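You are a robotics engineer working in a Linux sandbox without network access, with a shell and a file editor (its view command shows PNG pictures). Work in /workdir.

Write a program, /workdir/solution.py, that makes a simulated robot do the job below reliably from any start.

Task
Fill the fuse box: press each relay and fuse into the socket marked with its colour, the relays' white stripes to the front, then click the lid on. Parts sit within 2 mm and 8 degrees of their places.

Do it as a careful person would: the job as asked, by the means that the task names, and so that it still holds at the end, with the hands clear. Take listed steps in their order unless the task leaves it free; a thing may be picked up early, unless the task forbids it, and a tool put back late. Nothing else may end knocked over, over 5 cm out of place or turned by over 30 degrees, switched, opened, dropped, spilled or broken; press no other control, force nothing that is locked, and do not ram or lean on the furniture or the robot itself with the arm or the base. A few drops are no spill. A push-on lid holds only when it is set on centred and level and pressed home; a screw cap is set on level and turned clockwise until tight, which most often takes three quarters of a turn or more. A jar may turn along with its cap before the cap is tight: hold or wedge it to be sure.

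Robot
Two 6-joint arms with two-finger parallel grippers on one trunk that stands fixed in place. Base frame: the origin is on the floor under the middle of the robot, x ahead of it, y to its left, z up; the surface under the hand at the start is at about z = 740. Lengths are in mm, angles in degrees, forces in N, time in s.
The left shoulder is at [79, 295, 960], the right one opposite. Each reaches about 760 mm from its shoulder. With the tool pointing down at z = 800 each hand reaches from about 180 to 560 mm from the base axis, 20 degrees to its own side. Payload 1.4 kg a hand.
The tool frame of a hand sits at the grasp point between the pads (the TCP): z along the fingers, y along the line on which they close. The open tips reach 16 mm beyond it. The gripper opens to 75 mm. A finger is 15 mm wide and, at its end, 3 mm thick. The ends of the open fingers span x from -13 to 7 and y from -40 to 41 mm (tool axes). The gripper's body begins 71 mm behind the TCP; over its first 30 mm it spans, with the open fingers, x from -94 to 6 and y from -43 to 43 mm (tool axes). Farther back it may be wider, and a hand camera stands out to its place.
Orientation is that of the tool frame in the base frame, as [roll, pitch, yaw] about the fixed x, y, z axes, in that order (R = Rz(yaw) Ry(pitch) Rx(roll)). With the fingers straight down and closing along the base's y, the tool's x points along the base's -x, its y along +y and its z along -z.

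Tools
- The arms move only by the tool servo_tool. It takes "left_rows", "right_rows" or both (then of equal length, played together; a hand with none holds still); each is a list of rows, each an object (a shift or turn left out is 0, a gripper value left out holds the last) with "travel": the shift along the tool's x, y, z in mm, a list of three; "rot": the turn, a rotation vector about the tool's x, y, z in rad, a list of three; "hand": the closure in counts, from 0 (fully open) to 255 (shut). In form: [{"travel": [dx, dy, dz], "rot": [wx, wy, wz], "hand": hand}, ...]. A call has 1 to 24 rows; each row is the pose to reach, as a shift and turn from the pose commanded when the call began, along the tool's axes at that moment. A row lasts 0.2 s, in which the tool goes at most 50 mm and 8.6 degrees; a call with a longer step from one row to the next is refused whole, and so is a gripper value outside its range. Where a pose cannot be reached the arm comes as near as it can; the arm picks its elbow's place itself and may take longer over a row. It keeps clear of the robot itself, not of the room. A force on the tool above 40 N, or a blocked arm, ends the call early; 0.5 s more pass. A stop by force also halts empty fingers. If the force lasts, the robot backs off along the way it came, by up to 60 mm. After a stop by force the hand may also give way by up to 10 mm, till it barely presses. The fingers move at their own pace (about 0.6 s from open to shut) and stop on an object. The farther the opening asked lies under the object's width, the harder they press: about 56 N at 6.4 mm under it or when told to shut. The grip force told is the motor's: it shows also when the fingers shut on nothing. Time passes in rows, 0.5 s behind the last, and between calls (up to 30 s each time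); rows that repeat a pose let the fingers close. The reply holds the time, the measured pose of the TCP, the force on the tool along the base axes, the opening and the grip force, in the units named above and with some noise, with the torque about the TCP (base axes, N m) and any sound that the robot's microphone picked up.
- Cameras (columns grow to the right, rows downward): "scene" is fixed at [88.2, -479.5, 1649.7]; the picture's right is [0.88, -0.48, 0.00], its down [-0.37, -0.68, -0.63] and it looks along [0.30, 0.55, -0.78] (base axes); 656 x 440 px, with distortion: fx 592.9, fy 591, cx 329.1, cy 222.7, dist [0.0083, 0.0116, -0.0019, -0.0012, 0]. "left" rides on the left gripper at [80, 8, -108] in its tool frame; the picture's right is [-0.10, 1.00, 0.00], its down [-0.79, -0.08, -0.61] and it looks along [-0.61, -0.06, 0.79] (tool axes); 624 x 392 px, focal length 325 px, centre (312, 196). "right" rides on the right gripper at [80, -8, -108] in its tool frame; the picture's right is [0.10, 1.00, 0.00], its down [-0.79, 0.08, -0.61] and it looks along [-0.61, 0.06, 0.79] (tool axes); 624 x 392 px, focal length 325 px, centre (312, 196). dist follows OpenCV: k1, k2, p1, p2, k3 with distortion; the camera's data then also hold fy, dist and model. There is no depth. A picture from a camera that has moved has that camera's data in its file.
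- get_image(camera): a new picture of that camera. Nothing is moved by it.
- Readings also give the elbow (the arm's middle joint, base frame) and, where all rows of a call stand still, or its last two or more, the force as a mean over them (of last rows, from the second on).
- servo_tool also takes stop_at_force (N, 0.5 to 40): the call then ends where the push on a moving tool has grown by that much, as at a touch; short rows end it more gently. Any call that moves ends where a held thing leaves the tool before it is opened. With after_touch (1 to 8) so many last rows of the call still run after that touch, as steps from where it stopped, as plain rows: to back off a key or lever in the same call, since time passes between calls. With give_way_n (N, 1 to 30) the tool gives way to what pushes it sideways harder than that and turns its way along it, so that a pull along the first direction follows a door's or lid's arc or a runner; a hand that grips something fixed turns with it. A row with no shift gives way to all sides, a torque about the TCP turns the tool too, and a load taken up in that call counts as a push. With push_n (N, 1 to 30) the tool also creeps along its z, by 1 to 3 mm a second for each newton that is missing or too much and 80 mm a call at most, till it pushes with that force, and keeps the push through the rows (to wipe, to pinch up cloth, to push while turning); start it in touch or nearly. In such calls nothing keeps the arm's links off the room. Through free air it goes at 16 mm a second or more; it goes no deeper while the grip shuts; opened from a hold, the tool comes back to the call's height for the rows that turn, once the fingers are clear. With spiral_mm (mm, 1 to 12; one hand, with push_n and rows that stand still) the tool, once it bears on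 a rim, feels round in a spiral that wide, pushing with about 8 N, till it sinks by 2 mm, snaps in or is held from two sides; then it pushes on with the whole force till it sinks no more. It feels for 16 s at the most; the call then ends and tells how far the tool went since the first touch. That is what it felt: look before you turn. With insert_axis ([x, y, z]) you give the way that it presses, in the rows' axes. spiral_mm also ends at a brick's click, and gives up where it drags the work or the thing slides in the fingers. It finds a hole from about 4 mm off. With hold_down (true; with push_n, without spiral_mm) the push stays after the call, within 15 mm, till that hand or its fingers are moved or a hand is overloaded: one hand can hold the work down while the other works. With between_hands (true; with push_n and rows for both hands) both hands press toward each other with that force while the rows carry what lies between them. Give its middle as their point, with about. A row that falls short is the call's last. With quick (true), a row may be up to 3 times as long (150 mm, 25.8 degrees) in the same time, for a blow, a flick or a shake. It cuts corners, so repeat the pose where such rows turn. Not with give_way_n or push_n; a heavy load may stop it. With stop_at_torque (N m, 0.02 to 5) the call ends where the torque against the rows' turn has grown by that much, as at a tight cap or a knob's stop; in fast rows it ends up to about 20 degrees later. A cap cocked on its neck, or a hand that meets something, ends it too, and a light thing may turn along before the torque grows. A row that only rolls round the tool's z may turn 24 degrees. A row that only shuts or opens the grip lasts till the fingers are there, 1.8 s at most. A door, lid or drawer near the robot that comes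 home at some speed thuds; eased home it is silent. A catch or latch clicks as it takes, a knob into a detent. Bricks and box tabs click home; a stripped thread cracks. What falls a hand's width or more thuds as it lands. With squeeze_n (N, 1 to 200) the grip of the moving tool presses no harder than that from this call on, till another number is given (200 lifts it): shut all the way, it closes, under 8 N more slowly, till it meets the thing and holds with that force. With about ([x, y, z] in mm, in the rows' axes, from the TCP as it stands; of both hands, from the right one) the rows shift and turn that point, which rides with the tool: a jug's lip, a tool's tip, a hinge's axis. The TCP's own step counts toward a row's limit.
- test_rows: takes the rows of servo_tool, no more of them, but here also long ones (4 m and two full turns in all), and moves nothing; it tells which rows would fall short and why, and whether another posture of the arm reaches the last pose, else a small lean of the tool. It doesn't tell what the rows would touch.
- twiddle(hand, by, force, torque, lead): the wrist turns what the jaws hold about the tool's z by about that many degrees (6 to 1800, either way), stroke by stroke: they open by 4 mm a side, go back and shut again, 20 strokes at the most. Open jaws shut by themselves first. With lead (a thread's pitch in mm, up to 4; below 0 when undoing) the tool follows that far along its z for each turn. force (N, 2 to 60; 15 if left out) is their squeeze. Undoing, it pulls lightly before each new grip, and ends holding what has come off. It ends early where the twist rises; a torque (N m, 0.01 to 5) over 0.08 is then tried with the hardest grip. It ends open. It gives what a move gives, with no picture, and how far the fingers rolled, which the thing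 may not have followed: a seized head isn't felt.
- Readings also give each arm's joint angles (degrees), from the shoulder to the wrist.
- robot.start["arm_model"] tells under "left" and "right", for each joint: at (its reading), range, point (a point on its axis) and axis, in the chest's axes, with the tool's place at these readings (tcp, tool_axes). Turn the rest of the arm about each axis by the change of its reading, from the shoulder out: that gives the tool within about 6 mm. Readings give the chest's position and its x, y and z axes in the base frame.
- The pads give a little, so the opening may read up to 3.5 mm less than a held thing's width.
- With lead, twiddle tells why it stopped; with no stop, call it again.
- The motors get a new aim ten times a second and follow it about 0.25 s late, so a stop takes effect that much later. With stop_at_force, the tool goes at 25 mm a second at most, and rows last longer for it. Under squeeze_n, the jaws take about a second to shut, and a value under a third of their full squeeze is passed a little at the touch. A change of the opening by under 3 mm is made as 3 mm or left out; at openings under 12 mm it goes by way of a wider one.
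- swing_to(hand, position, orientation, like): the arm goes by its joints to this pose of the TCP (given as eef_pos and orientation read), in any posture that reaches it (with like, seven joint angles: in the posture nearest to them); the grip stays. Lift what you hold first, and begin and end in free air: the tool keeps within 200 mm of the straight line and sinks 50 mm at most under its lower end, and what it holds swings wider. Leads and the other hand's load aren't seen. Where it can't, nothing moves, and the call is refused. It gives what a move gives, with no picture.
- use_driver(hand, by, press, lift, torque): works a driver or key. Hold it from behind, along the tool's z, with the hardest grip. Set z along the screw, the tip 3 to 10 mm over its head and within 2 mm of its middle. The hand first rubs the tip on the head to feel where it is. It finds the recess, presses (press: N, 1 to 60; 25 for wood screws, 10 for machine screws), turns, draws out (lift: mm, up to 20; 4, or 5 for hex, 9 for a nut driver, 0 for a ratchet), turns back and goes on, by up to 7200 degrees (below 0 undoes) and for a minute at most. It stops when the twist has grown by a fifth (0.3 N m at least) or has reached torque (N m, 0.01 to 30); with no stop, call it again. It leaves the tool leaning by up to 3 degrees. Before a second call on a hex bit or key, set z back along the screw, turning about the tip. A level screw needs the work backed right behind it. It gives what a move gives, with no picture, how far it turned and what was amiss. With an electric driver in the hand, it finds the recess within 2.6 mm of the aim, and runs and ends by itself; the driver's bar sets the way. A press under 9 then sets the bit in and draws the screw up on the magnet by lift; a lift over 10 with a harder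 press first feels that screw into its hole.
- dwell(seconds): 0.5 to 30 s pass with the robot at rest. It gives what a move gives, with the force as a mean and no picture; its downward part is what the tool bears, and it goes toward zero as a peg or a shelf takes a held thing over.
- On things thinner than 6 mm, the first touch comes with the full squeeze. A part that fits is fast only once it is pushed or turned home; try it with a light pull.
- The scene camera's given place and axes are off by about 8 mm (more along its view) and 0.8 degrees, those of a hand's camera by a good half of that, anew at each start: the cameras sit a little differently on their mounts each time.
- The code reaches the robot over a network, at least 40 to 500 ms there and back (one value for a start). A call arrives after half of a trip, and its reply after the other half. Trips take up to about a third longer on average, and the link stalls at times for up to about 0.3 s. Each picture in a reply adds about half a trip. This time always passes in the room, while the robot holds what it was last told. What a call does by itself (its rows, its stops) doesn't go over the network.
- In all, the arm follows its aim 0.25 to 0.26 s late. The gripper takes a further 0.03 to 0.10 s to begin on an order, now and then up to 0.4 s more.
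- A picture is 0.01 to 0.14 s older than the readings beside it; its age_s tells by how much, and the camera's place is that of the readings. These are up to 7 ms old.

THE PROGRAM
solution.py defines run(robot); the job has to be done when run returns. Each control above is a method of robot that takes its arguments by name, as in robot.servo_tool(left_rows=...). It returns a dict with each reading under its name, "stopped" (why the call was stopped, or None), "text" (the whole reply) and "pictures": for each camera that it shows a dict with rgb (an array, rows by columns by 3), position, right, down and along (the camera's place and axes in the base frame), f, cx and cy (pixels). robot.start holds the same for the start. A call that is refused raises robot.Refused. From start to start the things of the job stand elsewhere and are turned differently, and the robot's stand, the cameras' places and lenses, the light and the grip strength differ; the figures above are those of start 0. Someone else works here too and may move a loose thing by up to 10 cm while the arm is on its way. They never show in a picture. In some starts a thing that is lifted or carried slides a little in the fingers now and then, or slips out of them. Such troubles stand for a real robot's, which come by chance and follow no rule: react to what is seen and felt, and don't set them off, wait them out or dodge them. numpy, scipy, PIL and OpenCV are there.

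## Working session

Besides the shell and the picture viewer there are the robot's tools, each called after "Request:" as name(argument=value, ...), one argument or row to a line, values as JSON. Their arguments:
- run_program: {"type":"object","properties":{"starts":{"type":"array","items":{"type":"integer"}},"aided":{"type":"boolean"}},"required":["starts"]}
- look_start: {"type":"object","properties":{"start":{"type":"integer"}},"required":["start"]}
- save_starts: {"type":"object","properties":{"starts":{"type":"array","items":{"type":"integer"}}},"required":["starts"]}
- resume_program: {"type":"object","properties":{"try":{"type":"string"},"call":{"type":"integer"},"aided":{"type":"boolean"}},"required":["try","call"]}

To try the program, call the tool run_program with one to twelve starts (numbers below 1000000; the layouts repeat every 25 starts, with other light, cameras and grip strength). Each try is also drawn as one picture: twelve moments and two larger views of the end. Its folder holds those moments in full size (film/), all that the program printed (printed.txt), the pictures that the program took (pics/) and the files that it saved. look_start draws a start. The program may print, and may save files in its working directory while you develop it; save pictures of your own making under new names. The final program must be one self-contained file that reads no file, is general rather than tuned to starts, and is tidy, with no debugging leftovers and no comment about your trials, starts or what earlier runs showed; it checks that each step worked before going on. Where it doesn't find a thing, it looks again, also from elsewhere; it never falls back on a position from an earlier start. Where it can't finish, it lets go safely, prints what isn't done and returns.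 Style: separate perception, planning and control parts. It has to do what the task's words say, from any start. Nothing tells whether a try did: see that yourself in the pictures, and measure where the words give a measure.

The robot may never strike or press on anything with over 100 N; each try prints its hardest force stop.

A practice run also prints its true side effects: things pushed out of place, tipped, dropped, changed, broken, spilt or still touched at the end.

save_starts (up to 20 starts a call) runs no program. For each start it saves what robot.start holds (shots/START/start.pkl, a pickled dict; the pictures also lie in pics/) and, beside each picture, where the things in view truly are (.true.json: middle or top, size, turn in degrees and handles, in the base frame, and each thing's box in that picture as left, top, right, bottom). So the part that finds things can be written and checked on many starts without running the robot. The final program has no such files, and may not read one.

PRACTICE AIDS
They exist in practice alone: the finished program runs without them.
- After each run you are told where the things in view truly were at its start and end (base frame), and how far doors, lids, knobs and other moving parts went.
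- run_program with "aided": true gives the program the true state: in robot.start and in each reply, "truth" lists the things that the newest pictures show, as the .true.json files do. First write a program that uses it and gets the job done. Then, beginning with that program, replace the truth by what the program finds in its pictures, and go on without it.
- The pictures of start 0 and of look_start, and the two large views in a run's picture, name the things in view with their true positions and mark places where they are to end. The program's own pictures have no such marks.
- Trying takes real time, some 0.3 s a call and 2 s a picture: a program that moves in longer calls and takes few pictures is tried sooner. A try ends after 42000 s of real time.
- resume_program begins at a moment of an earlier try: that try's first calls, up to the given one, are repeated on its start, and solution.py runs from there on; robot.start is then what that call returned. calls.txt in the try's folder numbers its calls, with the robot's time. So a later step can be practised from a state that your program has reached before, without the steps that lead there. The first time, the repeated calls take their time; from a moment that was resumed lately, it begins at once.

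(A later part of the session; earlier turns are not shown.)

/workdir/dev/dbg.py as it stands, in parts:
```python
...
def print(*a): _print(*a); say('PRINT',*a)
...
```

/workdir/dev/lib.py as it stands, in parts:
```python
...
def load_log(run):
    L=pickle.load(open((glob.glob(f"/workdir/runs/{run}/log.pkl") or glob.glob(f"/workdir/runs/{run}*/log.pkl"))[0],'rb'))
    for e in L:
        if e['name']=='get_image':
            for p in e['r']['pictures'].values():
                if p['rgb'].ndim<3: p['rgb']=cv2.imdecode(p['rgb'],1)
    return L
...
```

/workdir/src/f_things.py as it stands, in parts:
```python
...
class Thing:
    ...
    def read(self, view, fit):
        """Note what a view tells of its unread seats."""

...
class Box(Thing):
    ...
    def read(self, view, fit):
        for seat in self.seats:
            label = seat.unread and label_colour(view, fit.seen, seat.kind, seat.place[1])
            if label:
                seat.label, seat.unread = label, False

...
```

```bash
cd /workdir && cat src/f_things.py; cat dev/show.py
```

```text
# ======================================================================================
# Perception: what stands where
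# ======================================================================================

ALL_TURNS = np.arange(-49, 50, 7)


class Seat:
    """A socket or a holder's slot.

    label is the colour that a socket asks for, holds that of the part in it, rise how far that part is above home.
    An unread socket's label, or an unread slot's part, has yet to be looked at. jams counts failed insertions.
    """

    def __init__(self, thing, kind, place):
        self.thing, self.kind, self.place = thing, kind, place
        self.label, self.holds, self.rise, self.fast = None, None, 0.0, False
        self.unread, self.jams = True, 0

    def __str__(self):
        number = [seat for seat in self.thing.seats if seat.kind is self.kind].index(self) + 1
        return f"{self.kind.name} place {number} of the {self.thing.name}"

    @property
    def done(self):
        return self.fast and self.holds == self.label

    @property
    def free(self):
        return not self.holds and not self.jams

    def takes(self, source):
        """Whether the part in another seat, or loose in this one, is to end here."""
        wanted = source.kind is self.kind and source.holds == self.label and not source.done and self.jams < 3
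        return wanted and (source is self if source.holds == source.label else not self.holds)

    def local(self, rise=None):
        return pose((*self.place, self.rise if rise is None else rise))

    def pose(self, arm, rise=None):
        return self.thing.pose(arm) @ self.local(rise)

    def fit_part(self, view, fit, colour):
        """The fit of a part that stands in it, at whatever rise, given its thing's fit."""
        pieces, freedom = self.kind.pieces(colour), (0.6, 0.6, 2, 1.5, 1.5, 1.5)
        return best_of(Fit(view, pieces, fit.seen @ self.local(rise), freedom, (5, 3, 2)) for rise in (0, 4, 8, 12))


class Thing:
    """Something that stands level. Each arm keeps its own sighting: the pose, and its sag at that time.

    While it is lost, its latest pose tells no more than where to look first.
    """

    def __init__(self, name, look_first):
        self.name, self.latest, self.height = name, look_first, look_first[2, 3]
        self.seats, self.sightings, self.lost = [], {}, True

    def body(self):
        raise NotImplementedError

    @property
    def known(self):
        return not any(seat.unread for seat in self.seats)

    def read(self, view, fit):
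        """Note what a view tells of its unread seats."""

    def labels_like(self, colour):
        """Its labels that have about this hue."""
        return [label_mark(seat.kind, seat.place[1]) for seat in self.seats
                if seat.label in HUES and abs(HUES[seat.label] - HUES[colour]) < 40]

    def odd_pixels(self, view, fit):
        """Where its top doesn't look as it should."""
        return np.zeros_like(view.covered)

    def parts(self, without=None):
        return [piece for seat in self.seats if seat.holds and seat is not without
                for piece in placed(seat.kind.pieces(seat.holds), seat.local())]

    def pieces(self, without=None):
        return self.body() + self.parts(without)

    def pose(self, arm):
        return self.sightings[arm.side][0] if arm.side in self.sightings else self.latest

    def keep(self, arm, place):
        """Keep an arm's sighting; the other arm's is void if the thing has moved."""
        if np.linalg.norm((place - self.pose(arm))[:3, 3]) > 35:
            self.sightings.clear()
        self.latest, self.lost = place, False
        self.sightings[arm.side] = place, arm.sag.copy()

    def attend(self, arm):
        """Give the arm the sag that goes with its sighting."""
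        if arm.side in self.sightings:
            arm.sag = self.sightings[arm.side][1].copy()

    def fit(self, arm, view, span=130.0, without=None):
        """Its fit in a view, at its last pose or else within span of that; None where it doesn't show."""
        pieces, guess = self.pieces(without), self.pose(arm)
        fit = align(view, pieces, inverse(arm.camera) @ guess, (14, 14, 14), (8, 8, 8, 2, 2, 2))
        if span and (fit.support < 0.85 or arm.side not in self.sightings):
            fit = best_of(filter(None, [fit, locate(view, arm.camera, pieces, guess, span, ALL_TURNS - yaw_of(guess))]))
        place = arm.camera @ fit.seen
        plausible = abs(place[2, 3] - self.height) < 30 and place[2, 2] > np.cos(np.radians(9))
        return fit if plausible and fit.count > 60 and self.matches(fit) else None

    def matches(self, fit):
        return fit.support > 0.65

    def sight(self, arm, view, **options):
        """Fit it in a view and keep the result."""
        fit = self.fit(arm, view, **options)
        self.lost = True
        if fit:
            arm.level_by(fit.seen)
            self.keep(arm, arm.camera @ fit.seen)
        return fit


class Box(Thing):
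    def __init__(self):
        super().__init__("fuse box", pose((520, 40, BENCH_Z + BOX_HEIGHT)))
        self.seats = [Seat(self, kind, place) for kind in (Relay, Fuse) for place in SOCKETS[kind]]

    def body(self):
        return box_pieces()

    def read(self, view, fit):
        for seat in self.seats:
            label = seat.unread and label_colour(view, fit.seen, seat.kind, seat.place[1])
            if label:
                seat.label, seat.unread = label, False

    def odd_pixels(self, view, fit):
        """Where most of the print is hidden."""
        odd, printed = np.zeros_like(view.covered), fit.edges.owner < len(self.body())
        points, hidden = fit.edges.points[printed], ~fit.found[printed]
        near = np.linalg.norm(points[:, None] - points, axis=2) < 14
        for point in apply(fit.seen, points[hidden & (near @ (hidden - 0.55) > 1)]):
            cv2.circle(odd, np.round(view.pixels(point)).astype(int).tolist(), int(8 * view.focal[0] / point[2]), 1, -1)
        return odd


class Holder(Thing):
    def __init__(self, kind):
        super().__init__(kind.name + " holder", pose((440, 280 if kind is Relay else -230, BENCH_Z + HOLDER_HEIGHT)))
        self.kind, self.seats = kind, [Seat(self, kind, place) for place in HOLDER_SLOTS[kind]]
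        for seat in self.seats:
            seat.holds = "some " + kind.name

    def body(self):
        return holder_pieces(self.kind)

    def read(self, view, fit):
        grey = top_brightness(view, fit.seen, self.pieces())
        for seat in self.seats:
            colour = part_colour(view, fit.seen @ seat.local(0), self.kind, grey) if grey and seat.unread else None
            if colour is not None:
                seat.holds, seat.rise, seat.unread = colour or None, 0.0, False

    def odd_pixels(self, view, fit):
        """Where it is much brighter or darker than most of its top."""
        top, grey = np.zeros_like(view.covered), top_brightness(view, fit.seen, self.pieces())
        if grey:
            outline = view.pixels(apply(fit.seen, self.body()[0].corners(-2)[[1, 3, 7, 5]]))
            cv2.fillConvexPoly(top, np.round(outline).astype(np.int32), 1)
            share = brightness(view.rgb) / grey
            top &= (share > 1.2) | (share < 0.65)
        return top


class Lid(Thing):
    def __init__(self):
        super().__init__("lid", pose((590, 330, BENCH_Z + LID_HEIGHT)))
        self.height += (LID_HOME[2, 3] + BOX_HEIGHT - LID_HEIGHT) / 2  # It may rest on the bench or on the box.
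        self.fast = False

    def body(self):
        return lid_pieces()

    def matches(self, fit):
        """Its clear edges may be faint; then the handle has to show well."""
        handle = fit.found[fit.edges.owner == 1]
        return super().matches(fit) or (fit.support > 0.52 and handle.sum() > max(0.85 * len(handle), 20))


class Load:
    """What a hand holds. grip is its pose in the tool frame; it may slide down and turn about the closing line."""
    SLIDES = [pose(Z * slide, turn_about(Y * turn)) for slide in (0, -4, 4, -8, 8, -12) for turn in (0, -7, 7)]

    def __init__(self, name, pieces, width, grip):
        axis = np.abs(grip[1, :3]).argmax()
        squared = turn_about(np.degrees(np.cross(grip[:3, axis] * np.sign(grip[1, axis]), Y))) @ grip[:3, :3]
        up = squared[:, 2 if axis < 2 else 0]
        self.first = self.grip = pose(grip[:3, 3] * (1, axis == 2, 1), squared)
        self.pivot = inverse(self.grip) @ pose(turn=np.c_[np.cross(Y, up), Y, up])
        self.name, self.pieces, self.width = name, placed(pieces, inverse(self.pivot)), width
        self.tracked = False

    def track(self, arm, view):
        """Find it between the fingers. Seen from straight above, a slide wouldn't show."""
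        cover_hand(view, arm.mount, self.width + 1, pads=False)
        guess = inverse(arm.mount) @ self.first @ self.pivot
        fit = max((Fit(view, self.pieces, guess, (1.2, 1, 4, 1, 3.5, 1), (5, 3, 2, 2), slide) for slide in self.SLIDES),
                  key=lambda fit: fit.count * fit.support - fit.strain)
        if fit.support > 0.55 and unit(inverse(guess)[:3, 3])[2] < 0.9:
            self.grip, self.tracked = arm.mount @ fit.seen @ inverse(self.pivot), True
        cover_hand(view, arm.mount, arm.gap)
        return fit

    def tool_for(self, place):
        return place @ inverse(self.grip)


class HeldPart(Load):
    def __init__(self, kind, colour, width, grip):
        super().__init__(f"{colour} {kind.name}", kind.pieces(colour, close=True), width, grip)
        self.kind, self.colour = kind, colour

    def track(self, arm, view):
        """Find it between the fingers and mask it, with its pins, in the view."""
        fit = super().track(arm, view)
        corners = apply(self.pivot, self.pieces[0].corners())
        view.cover(apply(inverse(arm.mount) @ self.grip, np.r_[corners, corners * (0.8, 0.8, 1) - Z * self.kind.pins]))
        return fit

    @property
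    def clearance(self):
        """How far the fingertips are above its origin."""
        return apply(inverse(self.grip), FINGER_OUTLINE[3:5])[:, 2].min()


exec(open('/workdir/dev/lib.py').read())
ims=[];labs=[]
for a in sys.argv[2:]:
    run,ns=a.split(':'); L={e['n']:e for e in load_log(run)}
    for n in map(int,ns.split(',')):
        while L[n]['name']!='get_image': n-=1
        ims.append(list(L[n]['r']['pictures'].values())[0]['rgb'][:,:,::-1].copy()); labs.append(f'{run} {n}')
montage(ims,int(sys.argv[1]),'a',labs)
```

```bash
cd /workdir && python dev/show.py 3 031_start10:33,35,43,45 031_start14:27,29 031_start3:33,35,54,60,71,82 && grep -v mount runs/031_start3/trace.txt | cut -c1-200 | sed -n 62,110p
```

```text
[82 160s]   inbox [ 0.03 -0.82 45.07 -0.65 -1.08  0.57] F [ 3.4 -2.8  4.3] lead [-5.37  2.57 -7.78]
[85 164s]   held [-0.92  0.29  0.3  -0.09  3.12 -0.74] sup 0.73 156
[85 164s]   see fuse box left [519.93  72.04 777.74  -0.     0.     3.39] sup 0.99 808 sag [0.83 1.24]
[87 168s]   held [-1.07  0.25  0.44 -0.23  2.74 -0.96] sup 0.74 156
[87 168s]   inbox [ 0.94 -2.05 44.62 -0.58 -1.28 -0.23] F [-0.9  1.   5.9] lead [-1.25  1.9  -6.69]
[89 171s]   held [-1.11  0.21  0.33 -0.07  3.77 -0.71] sup 0.72 155
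[89 171s]   inbox [ 1.06 -2.11 44.5  -0.53 -0.75 -0.07] F [ 2.7 -1.4  4.8] lead [-3.41  3.3  -6.99]
[91 174s]   held [-1.35  0.29  0.4   0.    4.31 -0.49] sup 0.74 158
[91 174s]   inbox [ 0.44 -1.66 44.95 -0.62 -0.62  0.1 ] F [ 4.  -2.9  3.2] lead [-5.29  4.37 -7.69]
[93 176s]   held [-1.27  0.35  0.32  0.1   4.7  -0.35] sup 0.72 154
[93 176s]   inbox [ 0.21 -1.27 45.09 -0.63 -0.51  0.21] F [ 4.  -3.4  2.3] lead [-6.71  4.96 -7.79]
[94 179s] PRINT Setback: the lid doesn't click on.
[94 179s] REST [628.93 431.98 785.    -0.     0.     3.39]
[100 192s]   see lid left [634.69 434.82 783.04   0.     0.     3.54] sup 0.90 189 sag [ 0.24 -0.6 ]
[100 192s] FOUND lid []
[100 192s] LID left yaw 0 lean 34 () [[633.0, 432.0, 773.0, -89.0]]
[102 196s]   see lid left [636.06 435.39 783.37  -0.    -0.     3.8 ] sup 0.90 217 sag [ 0.93 -0.68]
[104 198s]   see lid left [636.1  434.03 783.37   0.     0.     3.66] sup 0.83 204 sag [ 0.83 -0.71]
[106 204s]   took [-0.65  1.49  0.1   0.22 -0.15  0.14] gap 67.6
[109 210s]   held [-0.69 -0.1   0.05  0.53  0.46  0.46] sup 0.77 165
[109 210s]   see fuse box left [521.59  71.75 777.4   -0.     0.     3.55] sup 1.00 478 sag [0.79 0.68]
[111 213s]   held [-1.26  0.37  0.39  0.19 -0.06 -0.23] sup 0.66 140
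[111 213s]   see fuse box left [520.14  70.71 777.05   0.    -0.     3.38] sup 0.98 782 sag [0.66 0.89]
[113 217s]   held [-0.36 -0.29 -0.1   0.57  0.3   0.51] sup 0.77 165
[113 217s]   inbox [-0.26 -0.82 37.57  0.41  0.6   0.24] F [-3.2  1.4  1.8] lead [-0.12 -0.32 -1.55]
[114 220s] REPLY ['heard: snap']
[115 222s]   pressed True [(108, -2.2), (110, -0.8), (112, 1.8), (114, 17.9), (115, 0.0)]
[118 230s] PRINT Not done: relay place 1 of the fuse box isn't filled; relay place 2 of the fuse box isn't filled; relay place 3 of the fuse box isn't filled; relay place 4 of the fuse box isn't fille
[118 230s] END cpu 27 pictures 42
```

View /workdir/view/a.png

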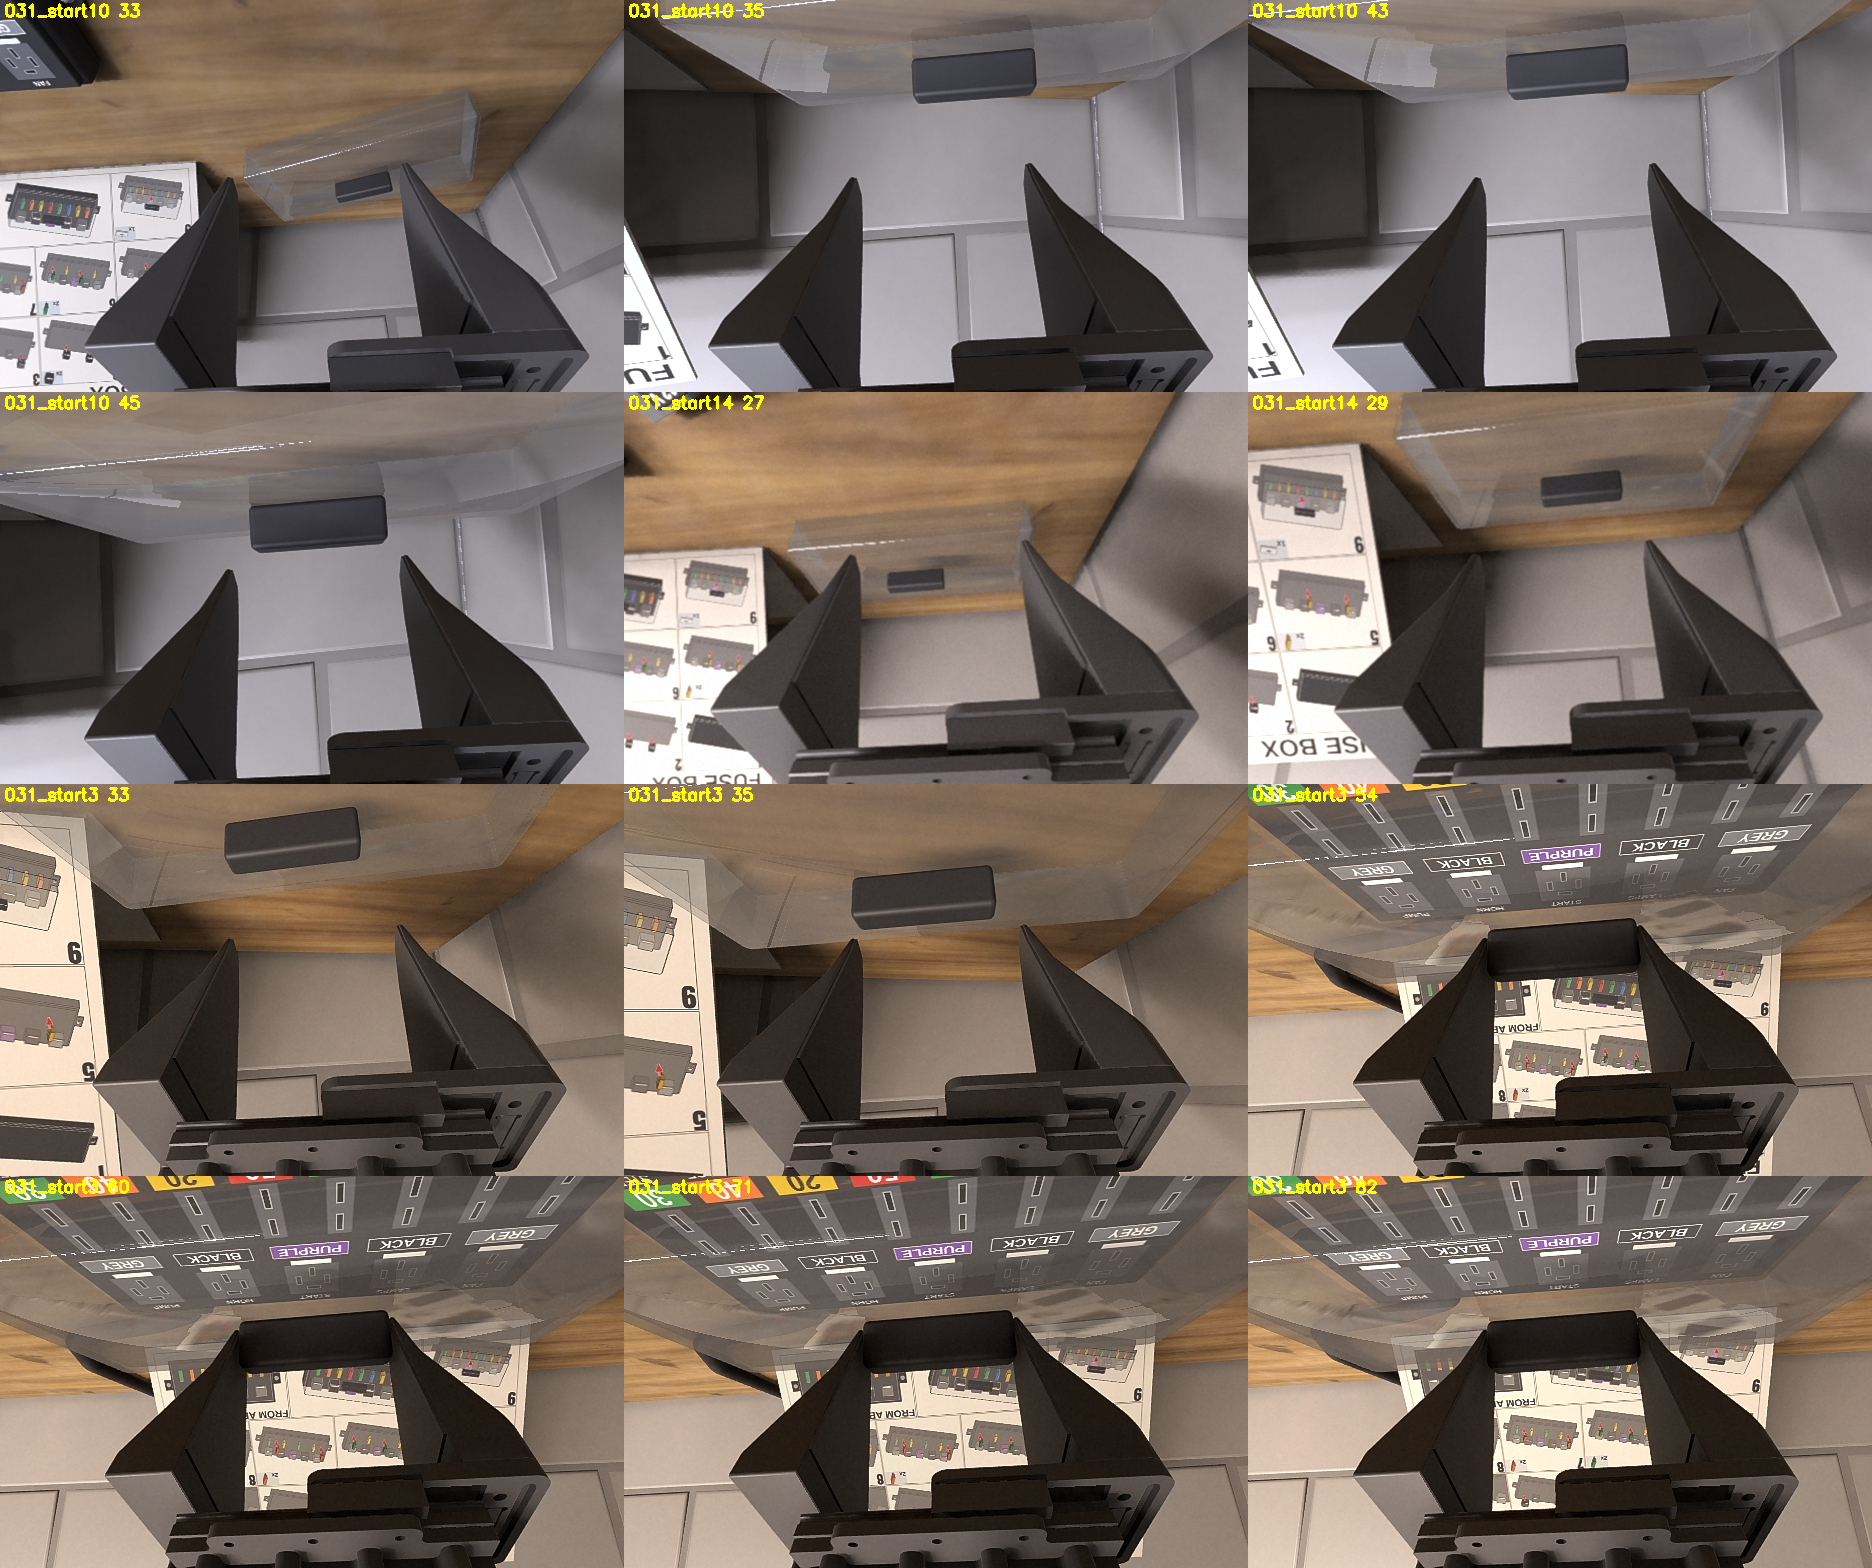

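```bash
cd /workdir && cat dev/lib.py | head -60; cat dev/replay.py; grep -n "def lid_pieces" -A25 src/b_shapes.py; grep -n "LID_\|HANDLE" src/b_shapes.py; cat > dev/t99.py <<'EOF'
exec(open('/workdir/dev/lib.py').read())
for e in load_log('031_start3'):
    if e['name']=='get_image' and e['n']>30:
        print(e['n'],[(t['centre'],t['yaw'],t['tilt']) for t in e['r']['truth'] if 'lid' in t['name']])
EOF
python dev/t99.py
```

```text
import glob, pickle, json, sys, time, os
for _f in sorted(glob.glob('/workdir/src/[a-y]_*.py')): exec(compile(open(_f).read(),_f,'exec'))
np.set_printoptions(suppress=True,precision=2,linewidth=200)
def start(s): return pickle.load(open(f'/workdir/shots/{s}/start.pkl','rb'))
def truth(s):
    d={}
    for c in ['scene','left','right']:
        for t in json.load(open(f'/workdir/shots/{s}/pics/000_{c}.true.json'))['things']: d[(t['name'],tuple(t['centre']))]=t
    return list(d.values())
def overlay(view,fits,sc=2,crop=None,gamma=1):
    im=(255*(np.clip(view.rgb,0,255)/255)**gamma).astype(np.uint8)[:,:,::-1].copy()
    im=cv2.resize(im,None,fx=sc,fy=sc,interpolation=cv2.INTER_CUBIC)
    cov=cv2.resize(view.covered,None,fx=sc,fy=sc,interpolation=cv2.INTER_NEAREST)
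    cs,_=cv2.findContours(cov,cv2.RETR_LIST,cv2.CHAIN_APPROX_NONE); cv2.drawContours(im,cs,-1,(255,128,0),1)
    for f in fits:
        if f is None or not f.count: continue
        px=view.pixels(apply(f.seen,f.edges.points))
        for p,ok in zip(px,f.found):
            cv2.circle(im,tuple(np.round(((p+.5)*sc-.5)*16).astype(int).tolist()),int(16*max(.7,sc/4)),(0,255,0) if ok else (0,0,255),-1,cv2.LINE_AA,4)
    if crop: im=im[crop[1]*sc:crop[3]*sc,crop[0]*sc:crop[2]*sc]
    return im
def montage(ims,cols,name='a',labels=None):
    h=max(i.shape[0] for i in ims); w=max(i.shape[1] for i in ims)
    ims=[np.pad(i,((0,h-i.shape[0]),(0,w-i.shape[1]),(0,0))) for i in ims]
    for i,l in zip(ims,labels or []): cv2.putText(i,str(l),(4,16),0,.55,(0,255,255),2)
    while len(ims)%cols: ims.append(np.zeros_like(ims[0]))
    cv2.imwrite(f'/workdir/view/{name}.png',np.vstack([np.hstack(ims[i:i+cols]) for i in range(0,len(ims),cols)]))
def readpose(r,side): return pose(r[side+'_eef_pos'],Rotation.from_euler('xyz',r[side+'_orientation'],degrees=True).as_matrix())
COL={Relay:['grey','grey','black','purple','black'],Fuse:['yellow','yellow','green','green','orange','orange','red','blue']}
def mounts(S):
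    M={};B={}
    for side in ('left','right'):
        B[side]=colour_balance(S['pictures'][side])
        v=View(S['pictures'][side],B[side]); nom=inverse(readpose(S,side))@v.told
        M[side]=inverse(fit_fingers(v,nom,75).seen)
    return M,B
def load_log(run):
    L=pickle.load(open((glob.glob(f"/workdir/runs/{run}/log.pkl") or glob.glob(f"/workdir/runs/{run}*/log.pkl"))[0],'rb'))
    for e in L:
        if e['name']=='get_image':
            for p in e['r']['pictures'].values():
                if p['rgb'].ndim<3: p['rgb']=cv2.imdecode(p['rgb'],1)
    return L
class FakeRobot:
    def __init__(s,S): s.start=S
def P6(T): return np.r_[T[:3,3],turn_vector(T)]
"""replay a run's own build against its log and pickle the state at each scan"""
import sys,pickle,os,cv2,numpy as np,copy
run,last=sys.argv[1],int(sys.argv[2]); src=open(sys.argv[3] if len(sys.argv)>3 else f'/workdir/runs/{run}/solution.py').read()
L=pickle.load(open(f'/workdir/runs/{run}/log.pkl','rb')); os.makedirs('/tmp/rp'+run,exist_ok=True); os.chdir('/tmp/rp'+run)
S=pickle.load(open(f'/workdir/shots/{run.split("start")[1]}/start.pkl','rb'))
class Done(BaseException): pass
class R:
    start=S; Refused=type('Refused',(Exception,),{}); i=0
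    def __getattr__(s,name):
        def call(**kw):
            e=L[s.i]; s.i+=1
            if e['n']>last: raise Done
            assert e['name']==name,(e['n'],name); r=e['r']
            if name=='get_image': r=dict(r,pictures={c:{**p,'rgb':cv2.imdecode(p['rgb'],1)} for c,p in r['pictures'].items()})
            return r
        return call
G={'__name__':'sol'}; exec(src,G); out=[]; rb=R()
old=G['Worker'].scan
def scan(w,target,distance=300.0):
    sc=old(w,target,distance)
    if sc:
        a=sc.arm; e=L[rb.i-1]; p=dict(list(e['r']['pictures'].values())[0]); p['rgb']=cv2.imdecode(p['rgb'],1)
        out.append(dict(run=run,n=e['n'],pic=p,truth=e['r'].get('truth'),camera=a.camera,mount=a.mount,gap=a.gap,balance=a.balance,d=distance,side=a.side,target=target,name=CUR[0],t=None,
          things=[(t.name,t.pose(a),[(s.holds,s.rise) for s in t.seats]) for t in w.things],labels=[s.label for s in w.box.seats]))
    return sc
G['Worker'].scan=scan; CUR=[None]; oldf=G['Worker'].search
def fs(w,k,c): CUR[0]=f'{c} {k.name}'; return oldf(w,k,c)
G['Worker'].search=fs
try: G['run'](rb)
except Done: pass
pickle.dump(out,open(f'/workdir/dev/scans_{run}.pkl','wb')); print(run,len(out))
181:def lid_pieces():
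182-    """The lid's origin is the middle of its clear top, under the handle."""
183-    return [Block((0, 0, -LID_HEIGHT / 2), (125.3, 266, LID_HEIGHT), "clear", radius=2.0, weight=0.5),
184-            Block((0, 0, HANDLE[2] / 2), HANDLE, "handle", radius=2.0)]
185-
186-
176:LID_HEIGHT = 45.0
177:LID_HOME = pose((-1, 0, 35.8))
178:HANDLE = np.array([15.5, 66.0, 21.7])
183:    return [Block((0, 0, -LID_HEIGHT / 2), (125.3, 266, LID_HEIGHT), "clear", radius=2.0, weight=0.5),
184:            Block((0, 0, HANDLE[2] / 2), HANDLE, "handle", radius=2.0)]
31 [([655.0, 423.0, 773.0], -73.0, 0)]
33 [([655.0, 423.0, 773.0], -73.0, 0)]
35 [([655.0, 423.0, 773.0], -73.0, 0)]
40 [([658.0, 423.0, 773.0], -72.0, 0)]
42 [([658.0, 423.0, 773.0], -72.0, 0)]
44 [([658.0, 423.0, 773.0], -72.0, 0)]
50 [([518.0, 72.0, 845.0], -90.0, 2)]
52 [([522.0, 72.0, 816.0], -90.0, 2)]
54 [([526.0, 68.0, 808.0], -89.0, 1)]
56 [([526.0, 68.0, 808.0], -89.0, 1)]
58 [([525.0, 68.0, 808.0], -89.0, 1)]
60 [([522.0, 70.0, 807.0], -89.0, 1)]
63 [([521.0, 70.0, 812.0], -89.0, 0)]
65 [([523.0, 68.0, 808.0], -88.0, 1)]
67 [([523.0, 68.0, 808.0], -89.0, 1)]
69 [([521.0, 70.0, 807.0], -90.0, 1)]
71 [([521.0, 70.0, 807.0], -90.0, 1)]
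74 [([523.0, 69.0, 819.0], -89.0, 0)]
76 [([523.0, 69.0, 809.0], -89.0, 0)]
78 [([523.0, 68.0, 809.0], -89.0, 0)]
80 [([523.0, 69.0, 810.0], -89.0, 1)]
82 [([523.0, 69.0, 810.0], -89.0, 1)]
85 [([520.0, 71.0, 818.0], -89.0, 1)]
87 [([523.0, 68.0, 809.0], -89.0, 0)]
89 [([523.0, 68.0, 809.0], -89.0, 0)]
91 [([523.0, 68.0, 810.0], -89.0, 1)]
93 [([523.0, 68.0, 810.0], -89.0, 1)]
100 [([633.0, 432.0, 773.0], -89.0, 0)]
102 [([633.0, 432.0, 773.0], -89.0, 0)]
104 [([633.0, 432.0, 773.0], -89.0, 0)]
109 [([520.0, 69.0, 846.0], -90.0, 1)]
111 [([520.0, 72.0, 819.0], -90.0, 0)]
113 [([521.0, 70.0, 803.0], -90.0, 0)]
```

```bash
cd /workdir && cat src/c_vision.py src/b_shapes.py
```

```text
# ======================================================================================
# Perception: finding a shape in a picture and fitting its pose
# ======================================================================================

def colour_balance(picture):
    """Gains for red, green and blue that give the bench its usual colour."""
    rgb, gains = picture["rgb"][::2, ::2].reshape(-1, 3).astype(float), np.ones(3)
    for _ in range(3):
        red, green, blue = (rgb * gains).T
        wood = (red > 1.07 * green) & (green > 1.12 * blue) & (red < 2.3 * blue) & (red > 60)
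        if wood.mean() > 0.02:
            gains = np.array(PAINT["wood"]) / np.median(rgb[wood], axis=0)
    return gains


class View:
    """One picture. told is the camera's pose by the readings; covered marks useless pixels."""

    def __init__(self, picture, balance):
        self.rgb = np.minimum(picture["rgb"] * balance, 255 * balance.min()).astype(np.float32)
        self.focal = np.array([picture["f"], picture.get("fy", picture["f"])])
        self.centre = np.array([picture["cx"], picture["cy"]]) - 0.5
        self.distortion = np.array(picture.get("dist", np.zeros(5)), float)
        axes = np.array([picture["right"], picture["down"], picture["along"]]).T
        self.told = pose(picture["position"], Rotation.from_matrix(axes).as_matrix())
        self.covered = np.zeros(self.rgb.shape[:2], np.uint8)

    def pixels(self, points):
        """Where points given in the camera's frame show."""
        flat = points[..., :2] / np.maximum(points[..., 2:], 1e-3)
        if self.distortion.any():
            k1, k2, p1, p2, k3 = self.distortion
            x, y = np.clip(flat[..., 0], -2, 2), np.clip(flat[..., 1], -2, 2)
            r2 = x * x + y * y
            gain = 1 + r2 * (k1 + r2 * (k2 + r2 * k3))
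            flat = np.stack([x * gain + 2 * p1 * x * y + p2 * (r2 + 2 * x * x),
                             y * gain + 2 * p2 * x * y + p1 * (r2 + 2 * y * y)], -1)
        return np.clip(flat * self.focal + self.centre, -5000, 5000)

    def colours(self, pixels, image=None):
        """The picture's values at a two-dimensional array of pixels."""
        image = self.rgb if image is None else image
        return cv2.remap(image, pixels.astype(np.float32), None, cv2.INTER_CUBIC, borderMode=cv2.BORDER_REPLICATE)

    def usable(self, pixels):
        rows, columns = self.covered.shape
        u, v = np.round(pixels[..., 0]).astype(int), np.round(pixels[..., 1]).astype(int)
        inside = (u >= 3) & (u < columns - 3) & (v >= 3) & (v < rows - 3)
        return inside & (self.covered[np.clip(v, 0, rows - 1), np.clip(u, 0, columns - 1)] == 0)

    def cover(self, points, margin=3):
        """Mark the hull of points in the camera's frame as useless."""
        hull = cv2.convexHull(np.round(self.pixels(points)).astype(np.int32))
        cv2.fillConvexPoly(self.covered, hull, 1)
        cv2.polylines(self.covered, [hull], True, 1, 2 * margin + 1)


class EdgePoints:
    """Points along the edges of a shape that show in a view."""
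    SPACING = 3.0

    def __init__(self, view, pieces, seen):
        eye = inverse(seen)[:3, 3]
        rows = []
        for owner, piece in enumerate(pieces):
            for ends, out, radius, contrast, weight in piece.lines(eye) if piece.weight else ():
                length = np.linalg.norm(np.diff(view.pixels(apply(seen, ends)), axis=0))
                if length < 4:
                    continue
                count = int(min((length - 4) / self.SPACING + 1, 60))
                share = (2 + (length - 4) * (np.arange(count) + 0.5) / count) / length
                points = ends[0] + share[:, None] * (ends[1] - ends[0])
                along = unit(ends[1] - ends[0])
                across = unit(np.cross(along, ends[0] - eye))
                across *= np.sign(across @ out)
                rest = np.r_[across, along, contrast, weight, owner]
                rows.append(np.c_[points + radius * across, np.tile(rest, (count, 1))])
        table = np.vstack(rows) if rows else np.zeros((0, 14))
        in_camera = apply(seen, table[:, :3])
        keep = view.usable(view.pixels(in_camera)) & (in_camera[:, 2] > 20)
        for owner, piece in enumerate(pieces):
            if isinstance(piece, Block):
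                keep &= ~piece.hides(eye, table[:, :3], 1.0) | (table[:, 13] == owner) | self.rests_on(piece, table)
        table = table[keep]
        self.points, self.across, self.along = table[:, :3], table[:, 3:6], table[:, 6:9]
        self.contrast, self.weight, self.owner = table[:, 9:12], table[:, 12], table[:, 13].astype(int)

    @staticmethod
    def rests_on(block, table):
        return apply(inverse(block.pose), table[:, :3])[:, 2] > block.half[2] - 0.7

    def normals(self, view, seen):
        """Each point's pixel and the outward direction there."""
        at = view.pixels(apply(seen, self.points))
        normal = unit(view.pixels(apply(seen, self.points + 0.1 * self.along)) - at)[:, ::-1] * (1, -1)
        outward = view.pixels(apply(seen, self.points + 0.1 * self.across)) - at
        return at, normal * np.sign((outward * normal).sum(1))[:, None]

    def search(self, view, seen, reach):
        """For each point: the nearby edge in the picture, its normal, and how clear it is."""
        at, normal = self.normals(view, seen)
        tangent = normal[:, ::-1] * (1, -1)
        steps = np.arange(-2 * reach - 4, 2 * reach + 5) / 2
        line = at[:, None] + steps[None, :, None] * normal[:, None]
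        profile = sum(view.colours(line + side * tangent[:, None]) for side in (-1.5, -0.5, 0.5, 1.5)) / 4
        slope = (profile[:, :-4] + profile[:, 1:-3] - profile[:, 3:-1] - profile[:, 4:]) / 3
        steps = steps[2:-2]
        directed = self.contrast.any(1)[:, None]
        response = np.where(directed, np.einsum("nsc,nc->ns", slope, self.contrast), np.linalg.norm(slope, axis=2))
        middle = response[:, 1:-1]
        peak = (middle >= response[:, :-2]) & (middle > response[:, 2:]) & (middle > 0)
        merit = peak * np.sqrt(np.maximum(middle, 0)) * np.exp(-0.5 * (steps[1:-1] / (0.8 * reach)) ** 2)
        best, each = merit.argmax(1) + 1, np.arange(len(at))
        before, top, after = (response[each, best + k] for k in (-1, 0, 1))
        offset = steps[best] + 0.25 * (before - after) / np.minimum(before - 2 * top + after, -1e-6)
        clear = np.clip((top - 2.5) / 8, 0, 1) * (merit.max(1) > 0)
        return at + np.clip(offset, -reach - 1, reach + 1)[:, None] * normal, normal, clear


class Fit:
    """A shape's pose in the camera's frame, fitted to the edges in a view.

    freedom is how far the pose may be off the guess along and about the shape's x, y and z.
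    support is the share of edge points that were found, count how many that is; strain is the squared
    distance from the guess in units of freedom.
    """

    def __init__(self, view, pieces, guess, freedom, reaches=(7, 5, 3, 2, 2), start=np.eye(4)):
        self.seen, self.support, self.count, self.strain = guess @ start, 0.0, 0, 0.0
        stiffness = np.diag(1 / np.array(freedom, float) ** 2)
        for reach in reaches:
            self.edges = EdgePoints(view, pieces, self.seen)
            if len(self.edges.points) < 6:
                self.support, self.count = 0.0, 0
                return
            targets, normals, clear = self.edges.search(view, self.seen, reach)
            for tolerance in (reach, reach / 2, reach / 3.5):
                errors = self.step(view, targets, normals, clear, tolerance, guess, stiffness)
            self.found = (np.abs(errors) < 0.9) & (clear > 0.15)
            self.support, self.count = self.found.mean(), int(self.found.sum())
        off = inverse(guess) @ self.seen
        self.strain = np.sum((np.r_[off[:3, 3], turn_vector(off)] / freedom) ** 2)

    def step(self, view, targets, normals, clear, tolerance, guess, stiffness):
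        """One step of robust least squares; gives the errors that are left, in pixels."""
        points = self.edges.points
        in_camera = apply(self.seen, points)
        errors = ((targets - view.pixels(in_camera)) * normals).sum(1)
        scaled = normals * view.focal / in_camera[:, 2:]
        push = np.c_[scaled, -(scaled * in_camera[:, :2]).sum(1) / in_camera[:, 2]] @ self.seen[:3, :3]
        jacobian = np.c_[push, np.cross(points, push) * np.pi / 180]
        weights = self.edges.weight * clear / (1 + (errors / tolerance) ** 2) ** 2
        off = inverse(guess) @ self.seen
        information = jacobian.T @ (jacobian * weights[:, None]) + stiffness
        pull = jacobian.T @ (errors * weights) - stiffness @ np.r_[off[:3, 3], turn_vector(off)]
        change = np.linalg.solve(information, pull)
        self.seen = self.seen @ pose(change[:3], turn_about(change[3:]))
        return errors - jacobian @ change


def likely_poses(view, pieces, guess, span, turns=((0, 0, 0),), count=4):
    """The poses, shifted by up to span along the shape's axes, at which most of its edges meet contrast."""
    smooth = cv2.GaussianBlur(view.rgb, (0, 0), 1.5)
    slopes = [cv2.Sobel(smooth, cv2.CV_32F, 1 - k, k, scale=1 / 8) for k in (0, 1)]
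    peaks = []
    for turn in turns:
        seen = guess @ pose(turn=turn_about(turn))
        edges = EdgePoints(view, pieces, seen)
        if len(edges.points) < 6:
            continue
        some = slice(None, None, len(edges.points) // 150 + 1)
        step = max(3.5 * np.median(apply(seen, edges.points)[:, 2]) / view.focal[0], max(span) / 12)
        grid = np.stack(np.meshgrid(*(np.arange(-(s // step), s // step + 1) * step for s in span), indexing="ij"), -1)
        pixels = view.pixels(apply(seen, edges.points[some]) + (grid.reshape(-1, 1, 3) @ guess[:3, :3].T))
        normal, contrast = edges.normals(view, seen)[1][some], edges.contrast[some]
        slope = -sum(view.colours(pixels, slopes[k]) * normal[:, k:k + 1] for k in (0, 1))
        response = np.where(contrast.any(1), (slope * contrast).sum(2), np.linalg.norm(slope, axis=2))
        scores = np.sqrt(np.clip(response, 0, 16)).mean(1).reshape(grid.shape[:3])
        for at in map(tuple, np.argwhere(scores == maximum_filter(scores, 3))):
            peaks.append((scores[at], guess @ pose(grid[at], turn_about(turn))))
    return [place for _, place in sorted(peaks, key=lambda peak: -peak[0])[:count]]


def best_of(fits):
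    return max(fits, key=lambda fit: fit.count * fit.support ** 2, default=None)


def align(view, pieces, guess, span, freedom, enough=0.88):
    """Fit a shape at a guess; where that fails, at the likeliest poses around it."""
    fit = Fit(view, pieces, guess, freedom)
    if fit.support >= enough:
        return fit
    starts = likely_poses(view, pieces, guess, span)
    return best_of([fit] + [Fit(view, pieces, start, freedom) for start in starts])


def tint(rgb):
    """A colour without its brightness."""
    rgb = np.asarray(rgb, np.float32) + 4
    return rgb / rgb.sum(-1, keepdims=True)


def shades(image):
    """How much like wood, how grey and how bright each pixel is; shadows change only the last."""
    near = [np.exp(-((tint(image) - tint(PAINT[name])) ** 2).sum(-1) / 0.065 ** 2) for name in ("wood", "white")]
    return 100 * np.dstack([*near, 0.6 * np.log(image.max(2) + 20.0)]).astype(np.float32)


def draw_flat(pieces, eye, half, cell):
    """A shape on the bench as it shows from the eye on the level plane through its origin."""
    fine = 3
    size = (2 * np.array(half) + 1) * fine
    canvas = np.full((*size, 3), PAINT["wood"], np.uint8)
    order = sorted(pieces, key=lambda piece: (piece.pose[2, 3] + piece.half[2] > 1,
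                                              isinstance(piece, Mark), -np.linalg.norm(piece.pose[:3, 3] - eye)))
    for piece in order:
        for outline, paint in piece.faces(eye):
            flat = eye[:2] + (outline[:, :2] - eye[:2]) * (eye[2] / (eye[2] - outline[:, 2:]))
            corners = (flat / cell * fine + (size - 1) / 2)[:, ::-1]
            cv2.fillConvexPoly(canvas, np.round(corners * 16).astype(np.int32), paint.tolist(), shift=4)
    return cv2.resize(shades(canvas), None, fx=1 / fine, fy=1 / fine, interpolation=cv2.INTER_AREA)


def likeness(image, valid, template):
    """Correlation of a template with the valid part of an image, lowered where little is valid."""
    def slide(picture, kernel):
        return cv2.matchTemplate(np.ascontiguousarray(picture), np.ascontiguousarray(kernel), cv2.TM_CCORR)

    ones = np.ones(template.shape[:2], np.float32)
    template = template - template.mean((0, 1))
    image = (image - image[valid > 0].mean(0)) * valid[..., None]
    count = slide(valid, ones) + 1e-3
    cross, image_spread = slide(image, template), slide((image ** 2).sum(2), ones)
    template_spread = slide(valid, (template ** 2).sum(2))
    for channel in range(image.shape[2]):
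        image_sum, template_sum = slide(image[..., channel], ones), slide(valid, template[..., channel])
        cross -= image_sum * template_sum / count
        image_spread -= image_sum ** 2 / count
        template_spread -= template_sum ** 2 / count
    score = cross / np.sqrt(np.maximum(image_spread, 30 * count) * np.maximum(template_spread, 30 * count))
    return score * np.sqrt(np.minimum(count / (0.6 * ones.size), 1))


def search_bench(view, camera, pieces, guess, span, turns, cell):
    """The likeliest level poses of a shape within span of a guess, tried at some turns; best first."""
    corners = np.vstack([piece.corners() for piece in pieces if isinstance(piece, Block)])
    half = np.ceil((np.abs(corners[:, :2]).max(0) + 14) / cell).astype(int)
    wide = half + int(np.ceil(span / cell))
    grid = np.dstack(np.meshgrid(*(np.arange(-n, n + 1) * cell for n in wide), [0.0], indexing="ij"))
    distance = np.linalg.norm(camera[:3, 3] - guess[:3, 3])
    smooth = cv2.GaussianBlur(shades(view.rgb), (0, 0), max(0.5 * cell * view.focal[0] / distance, 0.5))
    peaks = []
    for turn in turns:
        frame = guess @ level_pose((0, 0, 0), turn)
        in_camera = apply(inverse(camera) @ frame, grid)
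        pixels = view.pixels(in_camera)
        valid = (view.usable(pixels) & (in_camera[..., 2] > 20)).astype(np.float32)
        if valid.sum() < 100:
            continue
        template = draw_flat(pieces, apply(inverse(frame), camera[:3, 3]), half, cell)
        scores = likeness(view.colours(pixels, smooth), valid, cv2.GaussianBlur(template, (0, 0), 0.6))
        for at in np.argwhere((scores == cv2.dilate(scores, np.ones((5, 5)))) & (scores > 0.3)):
            peaks.append((scores[tuple(at)], frame @ pose((*((at - wide + half) * cell), 0))))
    return [place for _, place in sorted(peaks, key=lambda peak: -peak[0])]


def locate(view, camera, pieces, guess, span, turns, cell=3.0):
    """The best fit of a level shape near a guess, or None."""
    freedom = (15, 15, 15, 4, 4, 6)
    fit = best_of(Fit(view, pieces, inverse(camera) @ place, freedom, reaches=(12, 9, 7, 5, 3, 2, 2))
                  for place in search_bench(view, camera, pieces, guess, span, turns, cell)[:6])
    return fit and align(view, pieces, fit.seen, (15, 15, 15), freedom)


# ======================================================================================
# Perception: what the things look like
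# ======================================================================================

BENCH_Z = 740.0
PAINT = {
    "orange": (240, 115, 35), "yellow": (235, 200, 30), "green": (35, 175, 75),
    "red": (215, 30, 35), "blue": (35, 105, 220), "purple": (115, 55, 175),
    "grey": (150, 150, 150), "black": (45, 45, 45), "white": (230, 230, 230),
    "wood": (160, 134, 96), "holder": (108, 108, 108), "box": (58, 58, 58),
    "socket": (112, 112, 116), "handle": (60, 60, 64), "print": (170, 170, 170),
    "some fuse": (220, 110, 35), "some relay": (110, 105, 115), "clear": (146, 128, 104), "pin": (160, 160, 160),
}
BRIGHTER = np.ones(3) / np.sqrt(3)
ANY_CONTRAST = np.zeros(3)
CORNER_SIGNS = np.array([(a, b, c) for a in (-1, 1) for b in (-1, 1) for c in (-1, 1)])


def contrast_of(colour):
    """The direction in colour space in which a paint stands out from dull surroundings."""
    chroma = np.array(PAINT[colour], float) - np.mean(PAINT[colour])
    if colour == "clear":
        return unit(np.array([-1.0, 0.0, 1.0]))
    if colour.startswith("some") or np.linalg.norm(chroma) < 50:
        return ANY_CONTRAST
    return unit(chroma)


class Block:
    """A box with rounded edges, set in its shape's frame by a pose.

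    creases: edges between two seen faces show too. joined: the top (1) or bottom (-1) edges don't show.
    """

    def __init__(self, place, size, colour, radius=0.0, creases=False, joined=0, weight=1.0):
        self.pose = pose(place)
        self.half = np.array(size, float) / 2
        self.colour, self.radius, self.creases, self.joined, self.weight = colour, radius, creases, joined, weight

    def corners(self, margin=0.0):
        return apply(self.pose, CORNER_SIGNS * (self.half + margin))

    def faces(self, eye):
        """Outline and paint of each face that is turned to the eye."""
        local = apply(inverse(self.pose), eye)
        for axis in range(3):
            if abs(local[axis]) > self.half[axis]:
                side = CORNER_SIGNS[:, axis] == np.sign(local[axis])
                shade = 0.65 + 0.35 * abs(self.pose[2, axis])
                yield self.corners()[side][[0, 1, 3, 2]], np.array(PAINT[self.colour]) * shade

    def lines(self, eye):
        """The edges seen from the eye: ends, outward direction, radius, contrast, weight."""
        local, core = apply(inverse(self.pose), eye), self.half - self.radius
        for along in range(3):
            a, b = (along + 1) % 3, (along + 2) % 3
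            for signs in ((-1, -1), (-1, 1), (1, -1), (1, 1)):
                seen = [s * local[k] > self.half[k] for s, k in zip(signs, (a, b))]
                out = np.zeros(3)
                out[[a, b]] = signs
                if not any(seen) or (all(seen) and not self.creases) or out[2] * self.joined > 0:
                    continue
                reach = np.eye(3)[along] * core[along]
                ends = apply(self.pose, [out * core - reach, out * core + reach])
                contrast = ANY_CONTRAST if all(seen) else contrast_of(self.colour)
                yield ends, self.pose[:3, :3] @ out, self.radius, contrast, self.weight

    def hides(self, eye, points, margin):
        """Which points lie behind this block, grown by the margin."""
        back = inverse(self.pose)
        start = apply(back, eye)
        ray = apply(back, points) - start + 1e-9
        low, high = (-self.half - margin - start) / ray, (self.half + margin - start) / ray
        enter, leave = np.minimum(low, high).max(1), np.maximum(low, high).min(1)
        return (enter < leave) & (leave > 0) & (enter < 1 - (2 * margin + 2) / np.linalg.norm(ray, axis=1))


class Mark:
    """A printed rectangle on a face; sides names its clean edges: front, rear, left, right."""

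    def __init__(self, place, size, colour, sides="frlr", weight=1.0):
        self.pose = pose(place)
        self.half = np.array([size[0], size[1], 0.0]) / 2
        self.colour, self.sides, self.weight = colour, sides, weight

    def faces(self, eye):
        if apply(inverse(self.pose), eye)[2] > 0:
            yield apply(self.pose, CORNER_SIGNS[[0, 2, 6, 4]] * self.half), np.array(PAINT[self.colour])

    def lines(self, eye):
        if unit(apply(inverse(self.pose), eye))[2] < 0.1:
            return
        for flag, out, along in zip(self.sides, (-X, X, Y, -Y), (Y, Y, X, X)):
            if flag != "-":
                ends = apply(self.pose, [(out - along) * self.half, (out + along) * self.half])
                yield ends, self.pose[:3, :3] @ out, 0.0, BRIGHTER, self.weight


def placed(pieces, where):
    """Fresh pieces of a part, moved to their place in a larger shape."""
    for piece in pieces:
        piece.pose = where @ piece.pose
    return pieces


class Relay:
    """A kind of part. Its origin is the middle of its body's underside; its pins reach below that.

    pieces gives its shape, as it shows from close by or from afar.
    """
    name, colours = "relay", ("black", "grey", "purple")
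    length, width, height, pins = 28.0, 28.0, 26.0, 12.0
    blades = [(-8, 0, 6.3, 0.8), (0, 8.4, 6.3, 0.8), (0, -8.4, 6.3, 0.8), (8.5, 0, 0.8, 6.3)]

    @staticmethod
    def pieces(colour, close=False):
        return [Block((0, 0, 13), (27.8, 27.8, 26), colour, radius=1.5),
                Mark((-9.7, 0, 26), (5.35, 22.4), "white"),
                Mark((5, 0, 26), (12, 17), "print" if colour == "grey" else "socket", sides="----")]


class Fuse:
    """The other kind of part."""
    name, colours = "fuse", ("yellow", "green", "orange", "red", "blue")
    length, width, height, pins = 30.0, 9.0, 22.0, 12.0
    blades = [(-8, 0, 8, 0.8), (8, 0, 8, 0.8)]

    @staticmethod
    def pieces(colour, close=False):
        return [Block((0, 0, 9.25), (28.4, 8.1, 18.5), colour, radius=0.5, joined=1),
                Block((0, 0, 20.1), (29.9, 9.2, 3.2), "some fuse", 0.5, creases=close, joined=0 if close else -1)]


def whole_part(kind, colour):
    """A part with its pins, which show only while it is in no seat."""
    pieces = kind.pieces(colour)
    if kind is Fuse:
        pieces[1].colour = colour
    return pieces + [Block((x, y, -kind.pins / 2), (*size, kind.pins), "pin", joined=1, weight=0.5)
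                     for x, y, *size in kind.blades]


HOLDER_HEIGHT = 20.0
HOLDER_SIZE = {Relay: (104, 160), Fuse: (106, 170)}
HOLDER_SLOTS = {Relay: [(-29, 58), (-29, 0), (-29, -58), (29, 29), (29, -29)],
                Fuse: [(x, y) for x in (-29, 29) for y in (69, 23, -23, -69)]}
BOX_HEIGHT = 36.0
SOCKETS = {Relay: [(31.5, 100.0 - 50 * i) for i in range(5)],
           Fuse: [(-22.55, 30.48 * (3.5 - i)) for i in range(8)]}
LABEL_X = {Relay: 4.4, Fuse: -44.7}


def holder_pieces(kind):
    """A holder's origin is the middle of its top."""
    return [Block((0, 0, -HOLDER_HEIGHT / 2), (*HOLDER_SIZE[kind], HOLDER_HEIGHT), "holder", creases=True)]


def label_mark(kind, y):
    if kind is Relay:
        return Mark((LABEL_X[Relay], y, 0), (10.9, 40.6), "print", sides="f-lr", weight=0.5)
    return Mark((LABEL_X[Fuse], y, 0), (10.4, 24.5), "some fuse")


def box_pieces():
    """The box's origin is the middle of its printed top."""
    pieces = [Block((-1, 0, -BOX_HEIGHT / 2), (116, 254, BOX_HEIGHT), "box", weight=0),
              Block((-1, 0, 2 - BOX_HEIGHT), (30, 306, 4), "box", weight=0)]
    for x, y in SOCKETS[Fuse]:
        pieces += [Mark((x, y, 0), (31.3, 11.5), "socket", sides="-rlr"), label_mark(Fuse, y)]
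    for x, y in SOCKETS[Relay]:
        pieces += [Mark((x, y, 0), (30.6, 30.6), "socket", sides="-rlr"),
                   Mark((14.1, y, 0), (4.2, 22.5), "white"), label_mark(Relay, y)]
    return pieces


LID_HEIGHT = 45.0
LID_HOME = pose((-1, 0, 35.8))
HANDLE = np.array([15.5, 66.0, 21.7])


def lid_pieces():
    """The lid's origin is the middle of its clear top, under the handle."""
    return [Block((0, 0, -LID_HEIGHT / 2), (125.3, 266, LID_HEIGHT), "clear", radius=2.0, weight=0.5),
            Block((0, 0, HANDLE[2] / 2), HANDLE, "handle", radius=2.0)]
```

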